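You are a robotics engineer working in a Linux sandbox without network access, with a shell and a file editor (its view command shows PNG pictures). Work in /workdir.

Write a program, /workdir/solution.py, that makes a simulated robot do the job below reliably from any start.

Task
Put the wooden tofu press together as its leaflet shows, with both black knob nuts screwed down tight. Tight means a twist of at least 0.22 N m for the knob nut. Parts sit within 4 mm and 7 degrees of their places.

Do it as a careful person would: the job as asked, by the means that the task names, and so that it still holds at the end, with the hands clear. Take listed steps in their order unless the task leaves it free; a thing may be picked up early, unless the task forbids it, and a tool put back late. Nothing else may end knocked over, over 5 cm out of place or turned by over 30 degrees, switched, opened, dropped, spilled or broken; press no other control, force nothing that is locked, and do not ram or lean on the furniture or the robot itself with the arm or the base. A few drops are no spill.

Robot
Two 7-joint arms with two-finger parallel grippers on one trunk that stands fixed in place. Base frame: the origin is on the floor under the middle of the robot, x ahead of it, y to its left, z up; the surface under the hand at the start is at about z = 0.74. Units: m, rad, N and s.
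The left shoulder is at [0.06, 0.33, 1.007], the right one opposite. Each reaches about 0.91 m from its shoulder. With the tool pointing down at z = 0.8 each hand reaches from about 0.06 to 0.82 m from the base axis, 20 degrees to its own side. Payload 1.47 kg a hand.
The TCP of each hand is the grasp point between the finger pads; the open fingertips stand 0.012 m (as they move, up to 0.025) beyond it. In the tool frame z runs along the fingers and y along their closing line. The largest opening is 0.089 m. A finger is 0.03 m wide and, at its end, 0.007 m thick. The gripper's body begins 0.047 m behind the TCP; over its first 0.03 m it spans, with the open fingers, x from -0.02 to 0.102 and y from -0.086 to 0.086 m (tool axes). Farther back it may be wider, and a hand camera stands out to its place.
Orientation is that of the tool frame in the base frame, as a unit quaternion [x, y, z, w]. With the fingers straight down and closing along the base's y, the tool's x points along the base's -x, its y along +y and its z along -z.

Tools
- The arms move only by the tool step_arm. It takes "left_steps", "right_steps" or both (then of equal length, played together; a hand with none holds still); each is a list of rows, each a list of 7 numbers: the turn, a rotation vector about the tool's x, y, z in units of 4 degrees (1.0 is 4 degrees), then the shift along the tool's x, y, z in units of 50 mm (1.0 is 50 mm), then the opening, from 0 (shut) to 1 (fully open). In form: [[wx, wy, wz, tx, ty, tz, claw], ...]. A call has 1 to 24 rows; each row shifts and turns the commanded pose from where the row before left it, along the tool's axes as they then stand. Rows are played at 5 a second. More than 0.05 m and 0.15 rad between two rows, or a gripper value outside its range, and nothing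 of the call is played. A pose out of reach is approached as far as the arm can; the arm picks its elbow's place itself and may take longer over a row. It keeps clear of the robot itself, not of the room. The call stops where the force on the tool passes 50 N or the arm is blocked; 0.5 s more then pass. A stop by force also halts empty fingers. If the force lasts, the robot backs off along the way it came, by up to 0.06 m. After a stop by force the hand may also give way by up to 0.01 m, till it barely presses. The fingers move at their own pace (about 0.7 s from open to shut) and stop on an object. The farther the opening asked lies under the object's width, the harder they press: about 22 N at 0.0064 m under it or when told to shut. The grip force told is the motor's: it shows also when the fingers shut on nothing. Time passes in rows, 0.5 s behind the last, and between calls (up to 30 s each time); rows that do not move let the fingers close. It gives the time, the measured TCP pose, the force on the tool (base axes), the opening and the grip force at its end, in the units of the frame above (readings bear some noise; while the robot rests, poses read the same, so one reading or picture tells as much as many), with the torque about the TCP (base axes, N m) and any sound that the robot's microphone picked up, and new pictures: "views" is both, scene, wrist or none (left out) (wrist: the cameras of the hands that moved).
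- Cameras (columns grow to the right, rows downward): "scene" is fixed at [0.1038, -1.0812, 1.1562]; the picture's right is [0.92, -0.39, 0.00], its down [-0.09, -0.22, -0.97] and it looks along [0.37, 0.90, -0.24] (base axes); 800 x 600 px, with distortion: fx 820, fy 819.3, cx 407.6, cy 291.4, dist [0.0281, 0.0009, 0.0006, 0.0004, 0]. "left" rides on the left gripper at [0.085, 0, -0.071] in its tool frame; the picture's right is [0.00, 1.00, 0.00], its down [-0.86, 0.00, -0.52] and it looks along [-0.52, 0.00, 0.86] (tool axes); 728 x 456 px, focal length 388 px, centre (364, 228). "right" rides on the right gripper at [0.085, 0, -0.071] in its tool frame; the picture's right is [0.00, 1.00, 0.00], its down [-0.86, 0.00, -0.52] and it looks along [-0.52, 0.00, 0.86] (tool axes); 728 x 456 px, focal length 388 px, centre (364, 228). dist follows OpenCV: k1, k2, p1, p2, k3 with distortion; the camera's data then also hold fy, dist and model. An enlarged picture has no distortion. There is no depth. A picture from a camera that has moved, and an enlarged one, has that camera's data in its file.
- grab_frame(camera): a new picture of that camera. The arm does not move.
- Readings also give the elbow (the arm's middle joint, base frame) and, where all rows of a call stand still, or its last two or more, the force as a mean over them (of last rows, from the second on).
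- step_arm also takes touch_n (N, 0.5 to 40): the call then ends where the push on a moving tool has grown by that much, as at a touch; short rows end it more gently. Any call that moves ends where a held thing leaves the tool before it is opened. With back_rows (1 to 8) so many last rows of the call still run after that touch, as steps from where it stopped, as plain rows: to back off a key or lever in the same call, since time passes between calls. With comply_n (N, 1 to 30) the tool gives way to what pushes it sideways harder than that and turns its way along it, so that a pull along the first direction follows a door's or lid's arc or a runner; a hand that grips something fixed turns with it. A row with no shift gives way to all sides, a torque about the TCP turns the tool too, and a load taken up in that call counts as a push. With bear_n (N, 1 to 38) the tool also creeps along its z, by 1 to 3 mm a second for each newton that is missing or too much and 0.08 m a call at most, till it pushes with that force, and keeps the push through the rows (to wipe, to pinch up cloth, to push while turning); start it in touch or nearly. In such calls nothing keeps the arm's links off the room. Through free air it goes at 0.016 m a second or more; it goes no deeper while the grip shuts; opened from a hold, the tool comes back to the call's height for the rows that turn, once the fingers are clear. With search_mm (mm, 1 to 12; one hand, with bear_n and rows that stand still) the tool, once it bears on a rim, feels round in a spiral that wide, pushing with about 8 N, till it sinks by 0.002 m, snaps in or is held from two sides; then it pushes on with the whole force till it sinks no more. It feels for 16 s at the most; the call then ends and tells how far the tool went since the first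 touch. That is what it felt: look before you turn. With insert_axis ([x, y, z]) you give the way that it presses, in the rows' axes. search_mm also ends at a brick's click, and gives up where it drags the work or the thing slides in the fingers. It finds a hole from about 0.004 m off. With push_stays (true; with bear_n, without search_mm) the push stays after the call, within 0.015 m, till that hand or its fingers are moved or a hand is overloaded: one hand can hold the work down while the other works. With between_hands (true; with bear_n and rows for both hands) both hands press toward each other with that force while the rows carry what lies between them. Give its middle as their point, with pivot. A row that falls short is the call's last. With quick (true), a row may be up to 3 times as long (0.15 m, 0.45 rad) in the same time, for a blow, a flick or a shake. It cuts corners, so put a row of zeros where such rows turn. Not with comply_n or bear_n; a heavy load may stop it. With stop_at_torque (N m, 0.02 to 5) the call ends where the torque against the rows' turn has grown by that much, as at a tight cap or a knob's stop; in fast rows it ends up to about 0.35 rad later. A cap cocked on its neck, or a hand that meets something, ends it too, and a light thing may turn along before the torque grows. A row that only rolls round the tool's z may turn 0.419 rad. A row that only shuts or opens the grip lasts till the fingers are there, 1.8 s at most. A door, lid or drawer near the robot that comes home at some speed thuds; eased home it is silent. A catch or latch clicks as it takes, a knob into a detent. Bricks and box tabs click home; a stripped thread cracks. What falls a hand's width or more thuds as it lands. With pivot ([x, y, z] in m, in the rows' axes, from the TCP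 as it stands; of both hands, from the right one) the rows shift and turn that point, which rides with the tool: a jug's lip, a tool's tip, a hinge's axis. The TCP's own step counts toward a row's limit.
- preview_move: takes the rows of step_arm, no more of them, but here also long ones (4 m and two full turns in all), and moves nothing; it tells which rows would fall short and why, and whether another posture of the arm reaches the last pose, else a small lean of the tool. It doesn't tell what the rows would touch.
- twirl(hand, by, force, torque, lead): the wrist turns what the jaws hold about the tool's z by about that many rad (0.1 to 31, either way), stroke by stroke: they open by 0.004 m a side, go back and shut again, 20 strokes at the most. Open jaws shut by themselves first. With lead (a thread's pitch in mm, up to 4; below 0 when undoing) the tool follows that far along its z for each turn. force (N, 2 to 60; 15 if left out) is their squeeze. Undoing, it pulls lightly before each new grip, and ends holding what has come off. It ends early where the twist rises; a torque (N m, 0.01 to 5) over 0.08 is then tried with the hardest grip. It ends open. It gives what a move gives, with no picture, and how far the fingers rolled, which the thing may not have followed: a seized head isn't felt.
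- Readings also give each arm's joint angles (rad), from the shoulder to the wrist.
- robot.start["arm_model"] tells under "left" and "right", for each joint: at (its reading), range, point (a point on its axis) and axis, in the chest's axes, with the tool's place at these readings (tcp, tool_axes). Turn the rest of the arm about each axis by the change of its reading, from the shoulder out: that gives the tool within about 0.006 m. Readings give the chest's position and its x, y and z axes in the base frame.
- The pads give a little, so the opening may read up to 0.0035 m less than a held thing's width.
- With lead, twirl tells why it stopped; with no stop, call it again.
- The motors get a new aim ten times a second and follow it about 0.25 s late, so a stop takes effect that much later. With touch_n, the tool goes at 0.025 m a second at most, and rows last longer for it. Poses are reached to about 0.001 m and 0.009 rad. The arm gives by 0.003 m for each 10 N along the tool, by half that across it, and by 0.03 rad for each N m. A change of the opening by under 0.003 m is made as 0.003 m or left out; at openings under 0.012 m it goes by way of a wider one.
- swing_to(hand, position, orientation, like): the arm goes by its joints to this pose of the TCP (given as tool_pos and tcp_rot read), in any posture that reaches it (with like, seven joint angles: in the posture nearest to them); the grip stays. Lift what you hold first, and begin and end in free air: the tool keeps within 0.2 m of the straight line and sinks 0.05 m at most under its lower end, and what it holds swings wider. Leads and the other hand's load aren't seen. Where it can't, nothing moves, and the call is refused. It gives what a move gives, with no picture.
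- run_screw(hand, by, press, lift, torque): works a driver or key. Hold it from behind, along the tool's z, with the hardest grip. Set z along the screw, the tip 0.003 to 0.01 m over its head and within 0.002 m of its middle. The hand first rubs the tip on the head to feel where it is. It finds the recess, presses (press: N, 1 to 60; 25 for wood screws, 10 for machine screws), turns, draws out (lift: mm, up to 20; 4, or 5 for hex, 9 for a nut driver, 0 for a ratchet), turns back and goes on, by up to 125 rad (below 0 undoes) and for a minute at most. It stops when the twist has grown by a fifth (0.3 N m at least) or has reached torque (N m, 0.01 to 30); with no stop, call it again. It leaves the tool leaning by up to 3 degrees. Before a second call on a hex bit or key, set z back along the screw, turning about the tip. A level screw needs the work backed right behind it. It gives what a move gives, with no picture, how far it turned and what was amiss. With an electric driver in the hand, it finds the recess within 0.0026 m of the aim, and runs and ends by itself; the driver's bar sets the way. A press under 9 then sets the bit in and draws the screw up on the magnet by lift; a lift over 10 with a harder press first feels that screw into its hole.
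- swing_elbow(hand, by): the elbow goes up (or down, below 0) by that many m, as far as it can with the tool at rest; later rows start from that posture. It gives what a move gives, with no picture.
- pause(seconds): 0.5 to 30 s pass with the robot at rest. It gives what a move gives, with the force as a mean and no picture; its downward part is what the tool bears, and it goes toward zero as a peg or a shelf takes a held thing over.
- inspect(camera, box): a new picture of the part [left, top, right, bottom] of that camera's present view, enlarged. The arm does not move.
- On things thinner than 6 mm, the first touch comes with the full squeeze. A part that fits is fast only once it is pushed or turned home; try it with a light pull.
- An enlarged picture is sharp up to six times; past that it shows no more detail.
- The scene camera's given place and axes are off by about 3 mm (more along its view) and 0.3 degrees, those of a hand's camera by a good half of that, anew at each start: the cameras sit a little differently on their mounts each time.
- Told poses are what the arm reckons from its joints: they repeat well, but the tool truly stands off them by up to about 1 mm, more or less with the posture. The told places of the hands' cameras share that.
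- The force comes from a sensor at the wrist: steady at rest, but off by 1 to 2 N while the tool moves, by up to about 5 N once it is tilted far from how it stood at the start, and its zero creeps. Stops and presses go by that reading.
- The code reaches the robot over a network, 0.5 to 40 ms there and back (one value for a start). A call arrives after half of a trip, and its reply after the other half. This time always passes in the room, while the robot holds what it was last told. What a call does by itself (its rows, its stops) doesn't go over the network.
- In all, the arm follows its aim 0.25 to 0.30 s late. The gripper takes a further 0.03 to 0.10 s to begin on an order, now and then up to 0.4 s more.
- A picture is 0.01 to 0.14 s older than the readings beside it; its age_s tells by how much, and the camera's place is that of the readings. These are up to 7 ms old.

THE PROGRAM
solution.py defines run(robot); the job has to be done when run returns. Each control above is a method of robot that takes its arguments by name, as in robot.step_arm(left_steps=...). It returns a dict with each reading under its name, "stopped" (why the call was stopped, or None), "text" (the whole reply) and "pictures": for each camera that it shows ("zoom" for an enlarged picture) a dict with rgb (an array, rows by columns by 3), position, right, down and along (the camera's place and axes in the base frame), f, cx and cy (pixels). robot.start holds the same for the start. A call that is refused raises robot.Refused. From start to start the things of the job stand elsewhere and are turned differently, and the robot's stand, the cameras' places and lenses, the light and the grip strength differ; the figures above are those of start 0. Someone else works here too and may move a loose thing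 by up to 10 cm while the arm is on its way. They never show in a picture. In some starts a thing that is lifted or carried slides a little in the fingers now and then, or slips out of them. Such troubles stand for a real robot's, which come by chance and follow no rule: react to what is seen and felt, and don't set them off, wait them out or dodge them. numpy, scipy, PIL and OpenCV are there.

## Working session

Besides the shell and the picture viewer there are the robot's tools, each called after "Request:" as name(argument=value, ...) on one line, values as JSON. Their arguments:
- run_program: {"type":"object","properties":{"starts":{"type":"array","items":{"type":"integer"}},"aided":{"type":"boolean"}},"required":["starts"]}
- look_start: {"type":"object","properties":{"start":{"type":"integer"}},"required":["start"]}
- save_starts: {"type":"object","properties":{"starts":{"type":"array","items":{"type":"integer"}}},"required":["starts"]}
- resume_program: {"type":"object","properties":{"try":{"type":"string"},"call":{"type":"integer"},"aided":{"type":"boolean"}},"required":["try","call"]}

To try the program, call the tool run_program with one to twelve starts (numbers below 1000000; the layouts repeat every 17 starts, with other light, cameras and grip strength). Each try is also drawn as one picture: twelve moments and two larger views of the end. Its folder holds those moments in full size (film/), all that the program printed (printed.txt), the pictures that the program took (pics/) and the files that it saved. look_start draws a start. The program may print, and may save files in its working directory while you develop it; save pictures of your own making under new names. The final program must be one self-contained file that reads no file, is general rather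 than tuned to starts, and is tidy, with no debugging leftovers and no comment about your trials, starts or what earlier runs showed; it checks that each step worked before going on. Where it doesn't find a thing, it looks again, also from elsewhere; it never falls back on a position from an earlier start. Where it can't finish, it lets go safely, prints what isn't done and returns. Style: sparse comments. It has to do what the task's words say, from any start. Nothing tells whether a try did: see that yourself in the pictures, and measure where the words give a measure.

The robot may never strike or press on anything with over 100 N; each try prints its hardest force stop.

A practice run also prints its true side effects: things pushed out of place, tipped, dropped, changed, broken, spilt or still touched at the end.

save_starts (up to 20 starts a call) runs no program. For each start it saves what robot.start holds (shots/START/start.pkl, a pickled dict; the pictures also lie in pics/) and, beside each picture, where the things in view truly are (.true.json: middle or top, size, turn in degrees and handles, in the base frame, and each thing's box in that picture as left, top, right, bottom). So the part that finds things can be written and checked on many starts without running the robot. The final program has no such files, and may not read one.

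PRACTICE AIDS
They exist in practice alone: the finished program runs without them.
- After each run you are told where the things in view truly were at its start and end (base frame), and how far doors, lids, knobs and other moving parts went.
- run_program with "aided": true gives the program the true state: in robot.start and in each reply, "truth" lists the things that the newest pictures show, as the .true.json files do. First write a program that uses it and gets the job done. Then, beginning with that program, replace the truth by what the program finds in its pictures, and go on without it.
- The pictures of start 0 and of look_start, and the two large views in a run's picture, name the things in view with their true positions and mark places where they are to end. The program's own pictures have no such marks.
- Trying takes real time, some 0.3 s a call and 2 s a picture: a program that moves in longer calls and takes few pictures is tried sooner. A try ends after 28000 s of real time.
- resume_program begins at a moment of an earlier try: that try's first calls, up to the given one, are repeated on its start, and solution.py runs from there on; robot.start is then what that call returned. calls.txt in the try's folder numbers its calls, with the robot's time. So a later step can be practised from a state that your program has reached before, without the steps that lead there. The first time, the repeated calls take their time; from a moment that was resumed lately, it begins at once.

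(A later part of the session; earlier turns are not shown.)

Request:
run_program(starts=[111,112,113,114,115,116,117,118,119,120,121,122])

```text
start 111: the program ran to its end; ended at 1492 s after 739 calls; force stops 0; side effects: none; picture: runs/072_start111/film.png
truly, at the start (base frame, m): tofu press base middle [0.686, 0.08, 0.811], turned 87.0 degrees; ribbed drain board middle [0.486, 0.346, 0.749], turned -106.0 degrees; grooved side board middle [0.668, 0.339, 0.779], turned -104.0 degrees; end board middle [0.609, 0.303, 0.774], turned -104.0 degrees; grooved side board middle [0.715, 0.327, 0.779], turned -104.0 degrees; end board middle [0.634, 0.399, 0.774], turned -104.0 degrees; pressing lid middle [0.562, -0.213, 0.767], turned 151.0 degrees; round pressing block middle [0.84, -0.168, 0.753], turned 91.0 degrees; stop sleeve middle [0.692, -0.113, 0.79], turned 76.0 degrees; stop sleeve middle [0.676, -0.175, 0.79], turned 76.0 degrees; cross bar middle [0.524, 0.08, 0.749], turned -67.0 degrees; knob nut middle [0.516, -0.074, 0.749], turned -101.0 degrees; knob nut middle [0.74, -0.266, 0.749], turned -158.0 degrees; baked mooncake middle [0.527, -0.345, 0.761], turned -100.0 degrees; green tea mooncake middle [0.617, -0.345, 0.761], turned -75.0 degrees; cooling board middle [0.572, -0.345, 0.745], turned -90.0 degrees
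truly, at the end (base frame, m): tofu press base middle [0.684, 0.079, 0.811], turned 86.0 degrees; grooved side board middle [0.72, 0.076, 0.785], turned -94.0 degrees; end board middle [0.679, 0.014, 0.79], turned 176.0 degrees; grooved side board middle [0.648, 0.082, 0.785], turned 86.0 degrees; end board middle [0.69, 0.144, 0.79], turned 175.0 degrees; pressing lid middle [0.684, 0.079, 0.804], turned 86.0 degrees; round pressing block middle [0.685, 0.079, 0.831], turned 72.0 degrees; stop sleeve middle [0.693, 0.184, 0.804], turned -20.0 degrees; stop sleeve middle [0.676, -0.026, 0.804], turned 102.0 degrees; cross bar middle [0.684, 0.079, 0.854], turned 85.0 degrees; knob nut middle [0.692, 0.184, 0.872], turned -113.0 degrees; knob nut middle [0.676, -0.026, 0.872], turned -80.0 degrees; silver divider middle [0.567, 0.635, 0.784], turned -90.0 degrees; silver divider middle [0.602, 0.635, 0.784], turned -90.0 degrees; red gift box left inner wall middle [0.535, -0.44, 0.741], turned to 0.0 degrees (shut 90.0, open 0.0); baked mooncake middle [0.527, -0.345, 0.761], turned -100.0 degrees
truly, parts that move: red gift box left inner wall turns from 90 (shut) to 0 (open) degrees: 0 at the start, 0 to 0 on the way, 0 at the end
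The press is together and both knob nuts are tight.

start 112: the program ran to its end; ended at 1839 s after 1033 calls; force stops 0; side effects: none; picture: runs/072_start112/film.png
truly, at the start (base frame, m): tofu press base middle [0.696, 0.151, 0.811], turned 2.0 degrees; ribbed drain board middle [0.535, 0.366, 0.749], turned 2.0 degrees; grooved side board middle [0.692, 0.361, 0.779], turned -98.0 degrees; end board middle [0.637, 0.318, 0.774], turned -98.0 degrees; grooved side board middle [0.739, 0.354, 0.779], turned -98.0 degrees; end board middle [0.651, 0.417, 0.774], turned -98.0 degrees; pressing lid middle [0.562, -0.161, 0.767], turned 117.0 degrees; round pressing block middle [0.63, -0.038, 0.753], turned -3.0 degrees; stop sleeve middle [0.753, -0.134, 0.79], turned 97.0 degrees; stop sleeve middle [0.761, -0.197, 0.79], turned 97.0 degrees; cross bar middle [0.5, 0.192, 0.749], turned -81.0 degrees; knob nut middle [0.667, -0.186, 0.749], turned 29.0 degrees; knob nut middle [0.809, -0.064, 0.749], turned 115.0 degrees; baked mooncake middle [0.577, -0.345, 0.761], turned -100.0 degrees; silver divider middle [0.617, 0.635, 0.784], turned -90.0 degrees; cooling board middle [0.622, -0.345, 0.745], turned -90.0 degrees
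truly, at the end (base frame, m): tofu press base middle [0.686, 0.17, 0.811], turned 0.0 degrees; grooved side board middle [0.686, 0.206, 0.785], turned 0.0 degrees; end board middle [0.621, 0.169, 0.79], turned -89.0 degrees; grooved side board middle [0.686, 0.134, 0.785], turned -180.0 degrees; end board middle [0.751, 0.17, 0.79], turned -90.0 degrees; pressing lid middle [0.686, 0.171, 0.804], turned 0.0 degrees; round pressing block middle [0.685, 0.17, 0.831], turned 11.0 degrees; stop sleeve middle [0.791, 0.17, 0.804], turned 98.0 degrees; stop sleeve middle [0.58, 0.17, 0.804], turned 143.0 degrees; cross bar middle [0.686, 0.17, 0.854], turned 0.0 degrees; knob nut middle [0.581, 0.17, 0.872], turned 87.0 degrees; knob nut middle [0.791, 0.171, 0.872], turned 44.0 degrees; silver divider middle [0.617, 0.635, 0.784], turned -90.0 degrees
truly, parts that move: red gift box front wall turns from 90 (shut) to 0 (open) degrees: 0 at the start, 0 to 0 on the way, 0 at the end; red gift box left outer wall turns from 90 (shut) to 0 (open) degrees: -0 at the start, -0 to -0 on the way, -0 at the end; red gift box left front ear turns from 90 (shut) to 0 (open) degrees: -0 at the start, -0 to -0 on the way, -0 at the end; red gift box left inner wall turns from 90 (shut) to 0 (open) degrees: 0 at the start, 0 to 0 on the way, 0 at the end
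Trouble: the drain board slipped out of the fingers
Trouble: the cross bar slipped out of the fingers
The press is together and both knob nuts are tight.

start 113: the program ran to its end; ended at 1516 s after 781 calls; force stops 0; side effects: none; picture: runs/072_start113/film.png
truly, at the start (base frame, m): tofu press base middle [0.522, 0.146, 0.811], turned 98.0 degrees; ribbed drain board middle [0.424, 0.387, 0.749], turned -141.0 degrees; grooved side board middle [0.587, 0.402, 0.779], turned -102.0 degrees; end board middle [0.529, 0.362, 0.774], turned -102.0 degrees; grooved side board middle [0.634, 0.392, 0.779], turned -102.0 degrees; end board middle [0.549, 0.46, 0.774], turned -102.0 degrees; pressing lid middle [0.351, -0.063, 0.767], turned -86.0 degrees; round pressing block middle [0.648, 0.08, 0.753], turned -123.0 degrees; stop sleeve middle [0.483, -0.095, 0.79], turned 111.0 degrees; stop sleeve middle [0.506, -0.155, 0.79], turned 111.0 degrees; cross bar middle [0.339, 0.169, 0.749], turned -82.0 degrees; knob nut middle [0.343, -0.207, 0.749], turned 135.0 degrees; knob nut middle [0.719, -0.143, 0.749], turned 168.0 degrees; green drying rack middle [0.587, 0.402, 0.751], turned -102.0 degrees; tofu press leaflet middle [0.798, 0.171, 0.873], turned -87.0 degrees; green peg stand middle [0.494, -0.125, 0.755], turned -69.0 degrees
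truly, at the end (base frame, m): tofu press base middle [0.51, 0.147, 0.811], turned 96.0 degrees; grooved side board middle [0.474, 0.144, 0.785], turned 95.0 degrees; end board middle [0.503, 0.211, 0.79], turned -175.0 degrees; grooved side board middle [0.546, 0.15, 0.785], turned -85.0 degrees; end board middle [0.515, 0.082, 0.79], turned 5.0 degrees; pressing lid middle [0.51, 0.145, 0.804], turned -85.0 degrees; round pressing block middle [0.51, 0.145, 0.831], turned -72.0 degrees; stop sleeve middle [0.499, 0.251, 0.804], turned -34.0 degrees; stop sleeve middle [0.519, 0.043, 0.804], turned -77.0 degrees; cross bar middle [0.509, 0.147, 0.854], turned 95.0 degrees; knob nut middle [0.499, 0.251, 0.872], turned 169.0 degrees; knob nut middle [0.52, 0.042, 0.872], turned -59.0 degrees; silver divider middle [0.467, 0.685, 0.784], turned -90.0 degrees; red gift box front wall middle [0.351, -0.57, 0.741], turned to 0.0 degrees (shut 90.0, open 0.0); red gift box left front ear middle [0.351, -0.457, 0.741], turned to -0.0 degrees (shut 90.0, open 0.0); silver divider middle [0.502, 0.685, 0.784], turned -90.0 degrees
truly, parts that move: red gift box front wall turns from 90 (shut) to 0 (open) degrees: 0 at the start, 0 to 0 on the way, 0 at the end; red gift box left front ear turns from 90 (shut) to 0 (open) degrees: -0 at the start, -0 to -0 on the way, -0 at the end
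The press is together and both knob nuts are tight.

start 114: the program ran to its end; ended at 1546 s after 808 calls; force stops 0; side effects: none; picture: runs/072_start114/film.png
truly, at the start (base frame, m): tofu press base middle [0.647, 0.065, 0.811], turned -83.0 degrees; ribbed drain board middle [0.477, 0.359, 0.749], turned -60.0 degrees; grooved side board middle [0.676, 0.316, 0.779], turned -99.0 degrees; end board middle [0.621, 0.274, 0.774], turned -99.0 degrees; grooved side board middle [0.723, 0.308, 0.779], turned -99.0 degrees; end board middle [0.636, 0.373, 0.774], turned -99.0 degrees; pressing lid middle [0.55, -0.231, 0.767], turned -77.0 degrees; round pressing block middle [0.652, -0.307, 0.753], turned 79.0 degrees; stop sleeve middle [0.653, -0.142, 0.79], turned 109.0 degrees; stop sleeve middle [0.673, -0.202, 0.79], turned 109.0 degrees; cross bar middle [0.483, 0.127, 0.749], turned 117.0 degrees; knob nut middle [0.749, -0.298, 0.749], turned -41.0 degrees; knob nut middle [0.433, -0.208, 0.749], turned 179.0 degrees; baked mooncake middle [0.527, -0.395, 0.761], turned -100.0 degrees; green tea mooncake middle [0.617, -0.395, 0.761], turned -75.0 degrees; cooling board middle [0.572, -0.395, 0.745], turned -90.0 degrees
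truly, at the end (base frame, m): tofu press base middle [0.643, 0.066, 0.811], turned -85.0 degrees; grooved side board middle [0.607, 0.063, 0.785], turned 95.0 degrees; end board middle [0.649, 0.001, 0.79], turned 5.0 degrees; grooved side board middle [0.679, 0.069, 0.785], turned -85.0 degrees; end board middle [0.637, 0.131, 0.79], turned 5.0 degrees; pressing lid middle [0.643, 0.067, 0.804], turned -85.0 degrees; round pressing block middle [0.642, 0.067, 0.831], turned 38.0 degrees; stop sleeve middle [0.634, 0.171, 0.804], turned -132.0 degrees; stop sleeve middle [0.652, -0.039, 0.804], turned -140.0 degrees; cross bar middle [0.643, 0.065, 0.854], turned -85.0 degrees; knob nut middle [0.652, -0.039, 0.872], turned -30.0 degrees; knob nut middle [0.634, 0.171, 0.872], turned -175.0 degrees; red gift box left front ear middle [0.452, -0.557, 0.741], turned to -0.0 degrees (shut 90.0, open 0.0); silver divider middle [0.567, 0.585, 0.784], turned -90.0 degrees; silver divider middle [0.602, 0.585, 0.784], turned -90.0 degrees; red gift box front wall middle [0.451, -0.67, 0.741], turned to 0.0 degrees (shut 90.0, open 0.0)
truly, parts that move: red gift box left front ear turns from 90 (shut) to 0 (open) degrees: -0 at the start, -0 to -0 on the way, -0 at the end; red gift box front wall turns from 90 (shut) to 0 (open) degrees: 0 at the start, 0 to 0 on the way, 0 at the end; red gift box left wall top turns from 90 (shut) to 0 (open) degrees: 0 at the start, 0 to 0 on the way, 0 at the end
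The press is together and both knob nuts are tight.

start 115: the program ran to its end; ended at 1794 s after 891 calls; force stops 0; side effects: none; picture: runs/072_start115/film.png
truly, at the start (base frame, m): tofu press base middle [0.596, 0.055, 0.811], turned -101.0 degrees; ribbed drain board middle [0.472, 0.346, 0.749], turned 167.0 degrees; grooved side board middle [0.65, 0.306, 0.779], turned -101.0 degrees; end board middle [0.593, 0.266, 0.774], turned -101.0 degrees; grooved side board middle [0.697, 0.296, 0.779], turned -101.0 degrees; end board middle [0.613, 0.364, 0.774], turned -101.0 degrees; pressing lid middle [0.47, -0.187, 0.767], turned -152.0 degrees; round pressing block middle [0.873, -0.106, 0.753], turned -142.0 degrees; stop sleeve middle [0.627, -0.17, 0.79], turned 98.0 degrees; stop sleeve middle [0.636, -0.234, 0.79], turned 98.0 degrees; cross bar middle [0.473, 0.07, 0.749], turned -91.0 degrees; knob nut middle [0.476, -0.095, 0.749], turned -176.0 degrees; knob nut middle [0.432, -0.341, 0.749], turned 70.0 degrees; green drying rack middle [0.65, 0.306, 0.751], turned -101.0 degrees; baked mooncake middle [0.527, -0.395, 0.761], turned -100.0 degrees; cooling board middle [0.572, -0.395, 0.745], turned -90.0 degrees
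truly, at the end (base frame, m): tofu press base middle [0.589, 0.059, 0.811], turned -103.0 degrees; grooved side board middle [0.554, 0.067, 0.785], turned 77.0 degrees; end board middle [0.574, -0.005, 0.79], turned -13.0 degrees; grooved side board middle [0.624, 0.051, 0.785], turned -103.0 degrees; end board middle [0.603, 0.122, 0.79], turned 167.0 degrees; pressing lid middle [0.589, 0.059, 0.804], turned 77.0 degrees; round pressing block middle [0.59, 0.059, 0.831], turned 151.0 degrees; stop sleeve middle [0.613, 0.161, 0.804], turned 54.0 degrees; stop sleeve middle [0.565, -0.043, 0.804], turned 122.0 degrees; cross bar middle [0.589, 0.058, 0.854], turned 77.0 degrees; knob nut middle [0.612, 0.162, 0.872], turned 177.0 degrees; knob nut middle [0.565, -0.043, 0.872], turned 179.0 degrees; silver divider middle [0.567, 0.585, 0.784], turned -90.0 degrees; silver divider middle [0.602, 0.585, 0.784], turned -90.0 degrees; baked mooncake middle [0.527, -0.395, 0.761], turned -100.0 degrees; red gift box left inner wall middle [0.535, -0.49, 0.741], turned to 0.0 degrees (shut 90.0, open 0.0)
truly, parts that move: red gift box left inner wall turns from 90 (shut) to 0 (open) degrees: 0 at the start, 0 to 0 on the way, 0 at the end
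Trouble: the fingers met something above the drain board
Trouble: the cross bar slipped out of the fingers
The press is together and both knob nuts are tight.

start 116: the program ran to its end; ended at 2155 s after 1053 calls; force stops 0; side effects: none; picture: runs/072_start116/film.png
truly, at the start (base frame, m): tofu press base middle [0.642, -0.077, 0.811], turned -176.0 degrees; ribbed drain board middle [0.447, 0.26, 0.749], turned 97.0 degrees; grooved side board middle [0.609, 0.172, 0.779], turned -101.0 degrees; end board middle [0.552, 0.132, 0.774], turned -101.0 degrees; grooved side board middle [0.656, 0.163, 0.779], turned -101.0 degrees; end board middle [0.571, 0.231, 0.774], turned -101.0 degrees; pressing lid middle [0.474, -0.304, 0.767], turned -44.0 degrees; round pressing block middle [0.489, -0.194, 0.753], turned -69.0 degrees; stop sleeve middle [0.736, -0.211, 0.79], turned 92.0 degrees; stop sleeve middle [0.737, -0.274, 0.79], turned 92.0 degrees; cross bar middle [0.477, 0.005, 0.749], turned -89.0 degrees; knob nut middle [0.403, -0.024, 0.749], turned -13.0 degrees; knob nut middle [0.729, -0.386, 0.749], turned -118.0 degrees; baked mooncake middle [0.527, -0.445, 0.761], turned -100.0 degrees; green drying rack middle [0.609, 0.172, 0.751], turned -101.0 degrees; cooling board middle [0.572, -0.445, 0.745], turned -90.0 degrees
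truly, at the end (base frame, m): tofu press base middle [0.633, -0.08, 0.811], turned 179.0 degrees; grooved side board middle [0.633, -0.045, 0.785], turned -1.0 degrees; end board middle [0.698, -0.081, 0.79], turned -91.0 degrees; grooved side board middle [0.633, -0.116, 0.785], turned 179.0 degrees; end board middle [0.568, -0.08, 0.79], turned 89.0 degrees; pressing lid middle [0.635, -0.081, 0.804], turned -1.0 degrees; round pressing block middle [0.635, -0.081, 0.831], turned -75.0 degrees; stop sleeve middle [0.528, -0.079, 0.804], turned 90.0 degrees; stop sleeve middle [0.738, -0.082, 0.804], turned 106.0 degrees; cross bar middle [0.633, -0.081, 0.854], turned 179.0 degrees; knob nut middle [0.528, -0.079, 0.872], turned -19.0 degrees; knob nut middle [0.738, -0.082, 0.872], turned -64.0 degrees; silver divider middle [0.567, 0.535, 0.784], turned -90.0 degrees; red gift box left front ear middle [0.452, -0.607, 0.741], turned to -0.0 degrees (shut 90.0, open 0.0); silver divider middle [0.602, 0.535, 0.784], turned -90.0 degrees; baked mooncake middle [0.527, -0.445, 0.761], turned -100.0 degrees
truly, parts that move: red gift box left front ear turns from 90 (shut) to 0 (open) degrees: -0 at the start, -0 to -0 on the way, -0 at the end; red gift box left inner wall turns from 90 (shut) to 0 (open) degrees: 0 at the start, 0 to 0 on the way, 0 at the end
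Trouble: the drain board slipped out of the fingers
Trouble: the side board slipped out of the fingers
Trouble: the end board slipped out of the fingers
The press is together and both knob nuts are tight.

start 117: the program ran to its end; ended at 1633 s after 819 calls; force stops 0; side effects: none; picture: runs/072_start117/film.png
truly, at the start (base frame, m): tofu press base middle [0.666, 0.112, 0.811], turned -81.0 degrees; ribbed drain board middle [0.479, 0.377, 0.749], turned 89.0 degrees; grooved side board middle [0.659, 0.368, 0.779], turned -98.0 degrees; end board middle [0.605, 0.325, 0.774], turned -98.0 degrees; grooved side board middle [0.706, 0.361, 0.779], turned -98.0 degrees; end board middle [0.618, 0.424, 0.774], turned -98.0 degrees; pressing lid middle [0.545, -0.145, 0.767], turned -24.0 degrees; round pressing block middle [0.775, -0.152, 0.753], turned 12.0 degrees; stop sleeve middle [0.662, -0.102, 0.79], turned 103.0 degrees; stop sleeve middle [0.677, -0.165, 0.79], turned 103.0 degrees; cross bar middle [0.467, 0.161, 0.749], turned -90.0 degrees; knob nut middle [0.477, -0.25, 0.749], turned 145.0 degrees; knob nut middle [0.539, 0.005, 0.749], turned -74.0 degrees; baked mooncake middle [0.527, -0.345, 0.761], turned -100.0 degrees; cooling board middle [0.572, -0.345, 0.745], turned -90.0 degrees; green drying rack middle [0.659, 0.368, 0.751], turned -98.0 degrees
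truly, at the end (base frame, m): tofu press base middle [0.655, 0.117, 0.811], turned -83.0 degrees; grooved side board middle [0.619, 0.112, 0.785], turned 97.0 degrees; end board middle [0.663, 0.052, 0.79], turned 7.0 degrees; grooved side board middle [0.691, 0.121, 0.785], turned -83.0 degrees; end board middle [0.646, 0.181, 0.79], turned -173.0 degrees; pressing lid middle [0.654, 0.116, 0.804], turned 97.0 degrees; round pressing block middle [0.653, 0.116, 0.831], turned 21.0 degrees; stop sleeve middle [0.641, 0.221, 0.804], turned 52.0 degrees; stop sleeve middle [0.668, 0.014, 0.804], turned 126.0 degrees; cross bar middle [0.654, 0.118, 0.854], turned -83.0 degrees; knob nut middle [0.668, 0.013, 0.872], turned -146.0 degrees; knob nut middle [0.641, 0.221, 0.872], turned -71.0 degrees; red gift box left front ear middle [0.451, -0.507, 0.741], turned to -0.0 degrees (shut 90.0, open 0.0); red gift box front wall middle [0.451, -0.62, 0.741], turned to 0.0 degrees (shut 90.0, open 0.0); silver divider middle [0.567, 0.635, 0.784], turned -90.0 degrees; silver divider middle [0.602, 0.635, 0.784], turned -90.0 degrees
truly, parts that move: red gift box left front ear turns from 90 (shut) to 0 (open) degrees: -0 at the start, -0 to -0 on the way, -0 at the end; red gift box front wall turns from 90 (shut) to 0 (open) degrees: 0 at the start, 0 to 0 on the way, 0 at the end; red gift box left outer wall turns from 90 (shut) to 0 (open) degrees: -0 at the start, -0 to -0 on the way, -0 at the end
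Trouble: the fingers did not close on the drain board
The press is together and both knob nuts are tight.

start 118: the program ran to its end; ended at 1727 s after 871 calls; force stops 0; side effects: none; picture: runs/072_start118/film.png
truly, at the start (base frame, m): tofu press base middle [0.703, 0.044, 0.811], turned -112.0 degrees; ribbed drain board middle [0.604, 0.28, 0.749], turned 130.0 degrees; grooved side board middle [0.75, 0.303, 0.779], turned -92.0 degrees; end board middle [0.7, 0.255, 0.774], turned -92.0 degrees; grooved side board middle [0.798, 0.301, 0.779], turned -92.0 degrees; end board middle [0.704, 0.355, 0.774], turned -92.0 degrees; pressing lid middle [0.548, -0.188, 0.767], turned -4.0 degrees; round pressing block middle [0.48, 0.122, 0.753], turned 31.0 degrees; stop sleeve middle [0.697, -0.148, 0.79], turned 59.0 degrees; stop sleeve middle [0.664, -0.203, 0.79], turned 59.0 degrees; cross bar middle [0.552, 0.04, 0.749], turned -88.0 degrees; knob nut middle [0.568, -0.297, 0.749], turned -27.0 degrees; knob nut middle [0.806, -0.193, 0.749], turned -89.0 degrees; silver divider middle [0.617, 0.585, 0.784], turned -90.0 degrees; silver divider middle [0.652, 0.585, 0.784], turned -90.0 degrees; copper divider middle [0.687, 0.585, 0.784], turned -90.0 degrees
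truly, at the end (base frame, m): tofu press base middle [0.696, 0.045, 0.811], turned -113.0 degrees; grooved side board middle [0.73, 0.031, 0.785], turned 67.0 degrees; end board middle [0.722, 0.105, 0.79], turned -23.0 degrees; grooved side board middle [0.663, 0.059, 0.785], turned 67.0 degrees; end board middle [0.671, -0.015, 0.79], turned 157.0 degrees; pressing lid middle [0.697, 0.044, 0.804], turned 67.0 degrees; round pressing block middle [0.697, 0.044, 0.831], turned 112.0 degrees; stop sleeve middle [0.737, 0.142, 0.804], turned 35.0 degrees; stop sleeve middle [0.656, -0.051, 0.804], turned 83.0 degrees; cross bar middle [0.696, 0.045, 0.854], turned -113.0 degrees; knob nut middle [0.655, -0.052, 0.872], turned 128.0 degrees; knob nut middle [0.737, 0.142, 0.872], turned -68.0 degrees; silver divider middle [0.617, 0.585, 0.784], turned -90.0 degrees; silver divider middle [0.652, 0.585, 0.784], turned -90.0 degrees; baked mooncake middle [0.577, -0.395, 0.761], turned -100.0 degrees
Trouble: the side board slipped out of the fingers
The press is together and both knob nuts are tight.

start 119: the program ran to its end; ended at 1399 s after 740 calls; force stops 0; side effects: none; picture: runs/072_start119/film.png
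truly, at the start (base frame, m): tofu press base middle [0.653, 0.032, 0.811], turned -106.0 degrees; ribbed drain board middle [0.516, 0.245, 0.749], turned 66.0 degrees; grooved side board middle [0.676, 0.3, 0.779], turned -70.0 degrees; end board middle [0.647, 0.237, 0.774], turned -70.0 degrees; grooved side board middle [0.721, 0.316, 0.779], turned -70.0 degrees; end board middle [0.614, 0.331, 0.774], turned -70.0 degrees; pressing lid middle [0.472, -0.18, 0.767], turned -95.0 degrees; round pressing block middle [0.476, -0.294, 0.753], turned 168.0 degrees; stop sleeve middle [0.618, -0.157, 0.79], turned 101.0 degrees; stop sleeve middle [0.629, -0.22, 0.79], turned 101.0 degrees; cross bar middle [0.498, 0.018, 0.749], turned -90.0 degrees; knob nut middle [0.701, -0.196, 0.749], turned 103.0 degrees; knob nut middle [0.541, -0.197, 0.749], turned -5.0 degrees; green peg stand middle [0.623, -0.188, 0.755], turned -79.0 degrees; baked mooncake middle [0.527, -0.395, 0.761], turned -100.0 degrees; silver divider middle [0.567, 0.585, 0.784], turned -90.0 degrees
truly, at the end (base frame, m): tofu press base middle [0.649, 0.037, 0.811], turned -108.0 degrees; grooved side board middle [0.615, 0.048, 0.785], turned 72.0 degrees; end board middle [0.629, -0.025, 0.79], turned -18.0 degrees; grooved side board middle [0.683, 0.025, 0.785], turned -108.0 degrees; end board middle [0.669, 0.098, 0.79], turned -18.0 degrees; pressing lid middle [0.651, 0.038, 0.804], turned -108.0 degrees; round pressing block middle [0.651, 0.038, 0.831], turned -164.0 degrees; stop sleeve middle [0.682, 0.136, 0.804], turned 142.0 degrees; stop sleeve middle [0.615, -0.063, 0.804], turned -55.0 degrees; cross bar middle [0.649, 0.036, 0.854], turned 71.0 degrees; knob nut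 middle [0.616, -0.062, 0.872], turned 23.0 degrees; knob nut middle [0.682, 0.137, 0.872], turned -66.0 degrees; silver divider middle [0.567, 0.585, 0.784], turned -90.0 degrees; red gift box left front ear middle [0.452, -0.557, 0.741], turned to -0.0 degrees (shut 90.0, open 0.0); silver divider middle [0.602, 0.585, 0.784], turned -90.0 degrees; red gift box front wall middle [0.451, -0.67, 0.741], turned to 0.0 degrees (shut 90.0, open 0.0)
truly, parts that move: red gift box left front ear turns from 90 (shut) to 0 (open) degrees: -0 at the start, -0 to -0 on the way, -0 at the end; red gift box front wall turns from 90 (shut) to 0 (open) degrees: 0 at the start, 0 to 0 on the way, 0 at the end; red gift box left wall top turns from 90 (shut) to 0 (open) degrees: 0 at the start, 0 to 0 on the way, 0 at the end
The press is together and both knob nuts are tight.

start 120: the program ran to its end; ended at 1512 s after 766 calls; force stops 0; side effects: none; picture: runs/072_start120/film.png
truly, at the start (base frame, m): tofu press base middle [0.639, -0.02, 0.811], turned -98.0 degrees; ribbed drain board middle [0.494, 0.194, 0.749], turned 8.0 degrees; grooved side board middle [0.696, 0.242, 0.779], turned -91.0 degrees; end board middle [0.648, 0.192, 0.774], turned -91.0 degrees; grooved side board middle [0.744, 0.241, 0.779], turned -91.0 degrees; end board middle [0.649, 0.292, 0.774], turned -91.0 degrees; pressing lid middle [0.567, -0.313, 0.767], turned 35.0 degrees; round pressing block middle [0.604, -0.215, 0.753], turned 154.0 degrees; stop sleeve middle [0.689, -0.211, 0.79], turned 90.0 degrees; stop sleeve middle [0.688, -0.275, 0.79], turned 90.0 degrees; cross bar middle [0.509, -0.094, 0.749], turned -93.0 degrees; knob nut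 middle [0.798, -0.282, 0.749], turned 123.0 degrees; knob nut middle [0.434, -0.019, 0.749], turned -68.0 degrees; green drying rack middle [0.696, 0.242, 0.751], turned -91.0 degrees; baked mooncake middle [0.527, -0.445, 0.761], turned -100.0 degrees; green peg stand middle [0.688, -0.243, 0.755], turned -90.0 degrees
truly, at the end (base frame, m): tofu press base middle [0.632, -0.024, 0.811], turned -105.0 degrees; grooved side board middle [0.597, -0.015, 0.785], turned 75.0 degrees; end board middle [0.615, -0.087, 0.79], turned -15.0 degrees; grooved side board middle [0.667, -0.033, 0.785], turned -105.0 degrees; end board middle [0.648, 0.039, 0.79], turned -15.0 degrees; pressing lid middle [0.632, -0.023, 0.804], turned 75.0 degrees; round pressing block middle [0.632, -0.023, 0.831], turned 18.0 degrees; stop sleeve middle [0.604, -0.125, 0.804], turned 180.0 degrees; stop sleeve middle [0.659, 0.077, 0.804], turned 120.0 degrees; cross bar middle [0.632, -0.025, 0.854], turned 75.0 degrees; knob nut middle [0.605, -0.125, 0.872], turned 150.0 degrees; knob nut middle [0.659, 0.078, 0.872], turned -93.0 degrees; silver divider middle [0.567, 0.535, 0.784], turned -90.0 degrees; silver divider middle [0.602, 0.535, 0.784], turned -90.0 degrees; baked mooncake middle [0.527, -0.445, 0.761], turned -100.0 degrees; copper divider middle [0.637, 0.535, 0.784], turned -90.0 degrees
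truly, parts that move: red gift box left outer wall turns from 90 (shut) to 0 (open) degrees: -0 at the start, -0 to -0 on the way, -0 at the end
The press is together and both knob nuts are tight.

start 121: the program ran to its end; ended at 1592 s after 786 calls; force stops 0; side effects: none; picture: runs/072_start121/film.png
truly, at the start (base frame, m): tofu press base middle [0.652, 0.057, 0.811], turned -92.0 degrees; ribbed drain board middle [0.487, 0.345, 0.749], turned 19.0 degrees; grooved side board middle [0.67, 0.302, 0.779], turned -88.0 degrees; end board middle [0.623, 0.251, 0.774], turned -88.0 degrees; grooved side board middle [0.718, 0.303, 0.779], turned -88.0 degrees; end board middle [0.621, 0.351, 0.774], turned -88.0 degrees; pressing lid middle [0.441, -0.071, 0.767], turned 100.0 degrees; round pressing block middle [0.437, 0.112, 0.753], turned 47.0 degrees; stop sleeve middle [0.678, -0.183, 0.79], turned 100.0 degrees; stop sleeve middle [0.688, -0.246, 0.79], turned 100.0 degrees; cross bar middle [0.519, 0.094, 0.749], turned 92.0 degrees; knob nut middle [0.537, -0.077, 0.749], turned 102.0 degrees; knob nut middle [0.519, -0.274, 0.749], turned -23.0 degrees; baked mooncake middle [0.527, -0.395, 0.761], turned -100.0 degrees; green drying rack middle [0.67, 0.302, 0.751], turned -88.0 degrees; cooling board middle [0.572, -0.395, 0.745], turned -90.0 degrees
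truly, at the end (base frame, m): tofu press base middle [0.648, 0.065, 0.811], turned -93.0 degrees; grooved side board middle [0.612, 0.066, 0.785], turned 87.0 degrees; end board middle [0.645, -0.001, 0.79], turned -3.0 degrees; grooved side board middle [0.684, 0.062, 0.785], turned -93.0 degrees; end board middle [0.651, 0.129, 0.79], turned 178.0 degrees; pressing lid middle [0.649, 0.062, 0.804], turned 87.0 degrees; round pressing block middle [0.649, 0.062, 0.831], turned 90.0 degrees; stop sleeve middle [0.642, -0.04, 0.804], turned -112.0 degrees; stop sleeve middle [0.654, 0.169, 0.804], turned 112.0 degrees; cross bar middle [0.649, 0.064, 0.854], turned 87.0 degrees; knob nut middle [0.653, 0.169, 0.872], turned 54.0 degrees; knob nut middle [0.643, -0.04, 0.872], turned 130.0 degrees; silver divider middle [0.567, 0.585, 0.784], turned -90.0 degrees; red gift box left front ear middle [0.452, -0.557, 0.741], turned to -0.0 degrees (shut 90.0, open 0.0); silver divider middle [0.602, 0.585, 0.784], turned -90.0 degrees; red gift box front wall middle [0.451, -0.67, 0.741], turned to 0.0 degrees (shut 90.0, open 0.0)
truly, parts that move: red gift box left front ear turns from 90 (shut) to 0 (open) degrees: -0 at the start, -0 to -0 on the way, -0 at the end; red gift box front wall turns from 90 (shut) to 0 (open) degrees: 0 at the start, 0 to 0 on the way, 0 at the end; red gift box left wall top turns from 90 (shut) to 0 (open) degrees: 0 at the start, 0 to 0 on the way, 0 at the end
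The press is together and both knob nuts are tight.

start 122: the program ran to its end; ended at 1364 s after 730 calls; force stops 0; side effects: none; picture: runs/072_start122/film.png
truly, at the start (base frame, m): tofu press base middle [0.605, 0.114, 0.811], turned -97.0 degrees; ribbed drain board middle [0.461, 0.398, 0.749], turned 61.0 degrees; grooved side board middle [0.6, 0.366, 0.779], turned -86.0 degrees; end board middle [0.556, 0.313, 0.774], turned -86.0 degrees; grooved side board middle [0.648, 0.369, 0.779], turned -86.0 degrees; end board middle [0.549, 0.412, 0.774], turned -86.0 degrees; pressing lid middle [0.469, -0.173, 0.767], turned -77.0 degrees; round pressing block middle [0.445, 0.147, 0.753], turned -111.0 degrees; stop sleeve middle [0.599, -0.151, 0.79], turned 66.0 degrees; stop sleeve middle [0.573, -0.209, 0.79], turned 66.0 degrees; cross bar middle [0.387, 0.087, 0.749], turned -88.0 degrees; knob nut middle [0.649, -0.068, 0.749], turned -119.0 degrees; knob nut middle [0.75, -0.102, 0.749], turned -86.0 degrees; baked mooncake middle [0.477, -0.345, 0.761], turned -100.0 degrees; green peg stand middle [0.586, -0.18, 0.755], turned -114.0 degrees; cooling board middle [0.522, -0.345, 0.745], turned -90.0 degrees
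truly, at the end (base frame, m): tofu press base middle [0.596, 0.116, 0.811], turned -98.0 degrees; grooved side board middle [0.632, 0.11, 0.785], turned -98.0 degrees; end board middle [0.587, 0.051, 0.79], turned -8.0 degrees; grooved side board middle [0.56, 0.12, 0.785], turned 82.0 degrees; end board middle [0.605, 0.179, 0.79], turned 172.0 degrees; pressing lid middle [0.597, 0.115, 0.804], turned -98.0 degrees; round pressing block middle [0.597, 0.115, 0.831], turned 167.0 degrees; stop sleeve middle [0.611, 0.22, 0.804], turned -2.0 degrees; stop sleeve middle [0.582, 0.012, 0.804], turned 74.0 degrees; cross bar middle [0.597, 0.115, 0.854], turned 82.0 degrees; knob nut middle [0.611, 0.22, 0.872], turned 123.0 degrees; knob nut middle [0.581, 0.012, 0.872], turned -49.0 degrees; silver divider middle [0.517, 0.635, 0.784], turned -90.0 degrees; red gift box left front ear middle [0.401, -0.507, 0.741], turned to -0.0 degrees (shut 90.0, open 0.0); red gift box front wall middle [0.401, -0.62, 0.741], turned to 0.0 degrees (shut 90.0, open 0.0); silver divider middle [0.552, 0.635, 0.784], turned -90.0 degrees
truly, parts that move: red gift box left front ear turns from 90 (shut) to 0 (open) degrees: -0 at the start, -0 to -0 on the way, -0 at the end; red gift box front wall turns from 90 (shut) to 0 (open) degrees: 0 at the start, 0 to 0 on the way, 0 at the end; red gift box left outer wall turns from 90 (shut) to 0 (open) degrees: -0 at the start, -0 to -0 on the way, -0 at the end
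The press is together and both knob nuts are tight.
```

View /workdir/runs/072_start116/film.png

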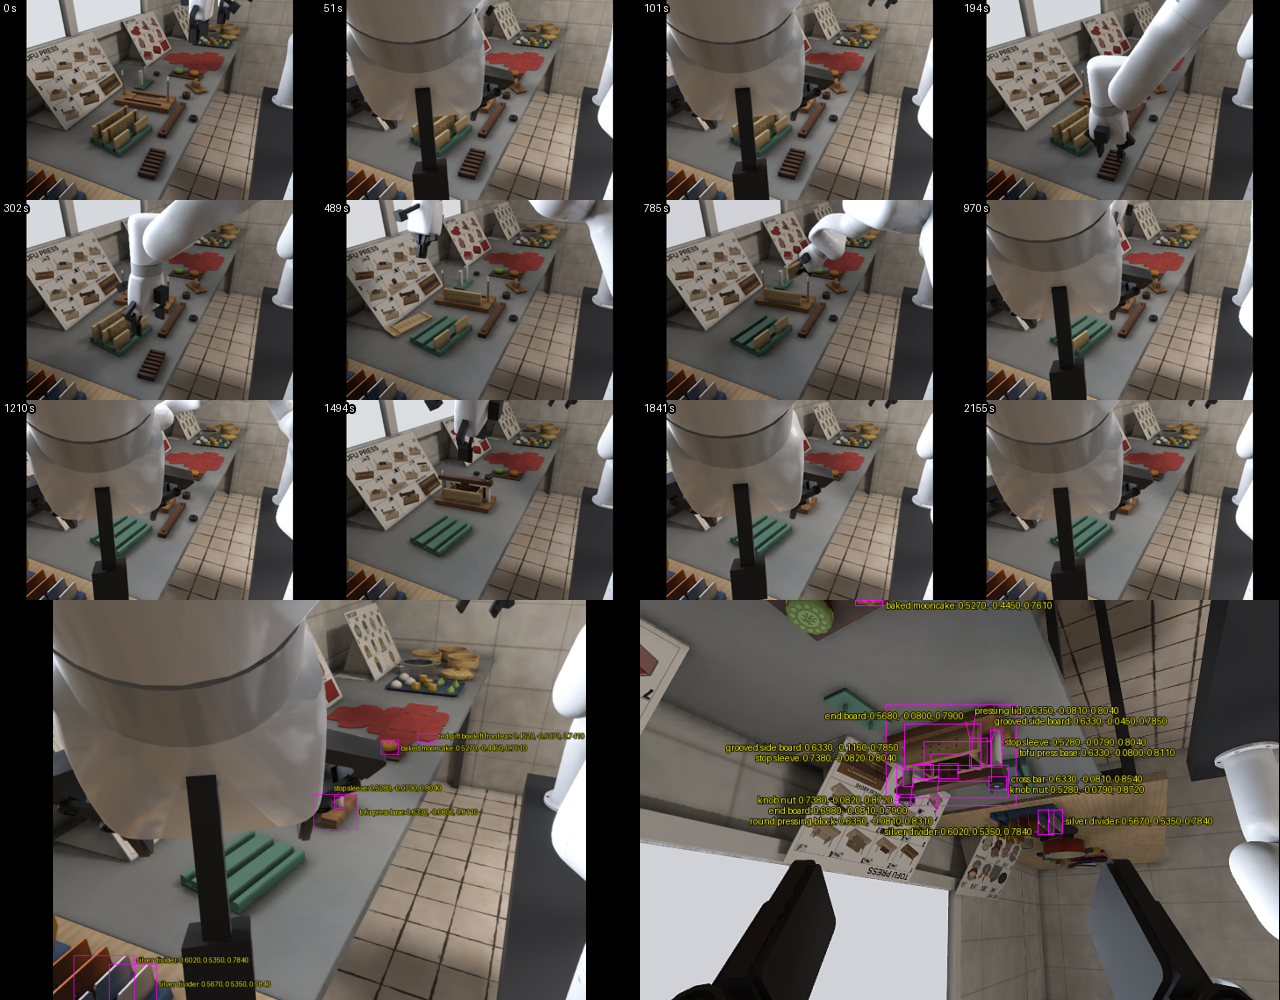

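```bash
cd /workdir && cmp solution.py old/final_v9.py && cmp solution.py runs/072_start122/solution.py && echo identical; grep -nE "note\(|open\('|pickle|truth|RESUME|imwrite|np\.load" solution.py | head; grep -n "print(" solution.py; grep -nE "#" solution.py | cut -c1-150; head -22 solution.py; grep -n "TIGHT" solution.py | head -3
```

```text
identical
2180:                print(f'Trouble: {trouble}')
2194:        print('Not done: ' + ', '.join(left) if left else 'The press is together and both knob nuts are tight.')
30:# ---------------------------------------------------------------- poses
117:# ---------------------------------------------------------------- shapes
219:# The parts: origin in the middle of the underside, x along the part, z up.
489:# ---------------------------------------------------------------- fitting shapes to pictures
628:# ---------------------------------------------------------------- searching the table
864:# ---------------------------------------------------------------- the arms
1059:# ---------------------------------------------------------------- planning grips and ways
1062:MARGINS = ((2, 2), (4, 3), (8, 4), (14, 5))  # mm sideways and downward
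1124:        if deepest < 20 * MM:  # only a corner of the pads finds room on a thin part
1292:# ---------------------------------------------------------------- what stands where
1631:# ---------------------------------------------------------------- screwing down
1633:TIGHT, UTMOST = 0.27, 0.45  # the twist that a nut has to bear, and the most that it is given
1686:# ---------------------------------------------------------------- the job
1700:    # moving about and looking
1842:    # taking and placing
1923:        if kind not in (SLEEVE, NUT):  # from the side, these don't stand out
1963:        if kind in (END, BAR):  # these slide the last bit by themselves
2051:            useless = [by if (thing.middle - start) @ by < by @ by / 2 else -by  # it didn't follow, or it came that way
2106:    # screwing down
2139:    # the whole job
"""Puts the wooden tofu press together as its leaflet shows and tightens both knob nuts."""
import copy
import itertools
from collections import namedtuple
from contextlib import suppress
from functools import lru_cache

import cv2
import numpy as np
from scipy import fft, ndimage
from scipy.optimize import least_squares
from scipy.spatial import ConvexHull
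from scipy.spatial.transform import Rotation

MM = 1e-3
DEG = np.pi / 180
TABLE = 0.74
X, Y, Z = np.eye(3)
norm = np.linalg.norm


class Trouble(Exception):
1633:TIGHT, UTMOST = 0.27, 0.45  # the twist that a nut has to bear, and the most that it is given
2128:            if twist > (TIGHT / 2 if slipped else UTMOST):
2130:            if sum(twist > TIGHT for twist in hardest) > 1 or len(hardest) > 4:
```

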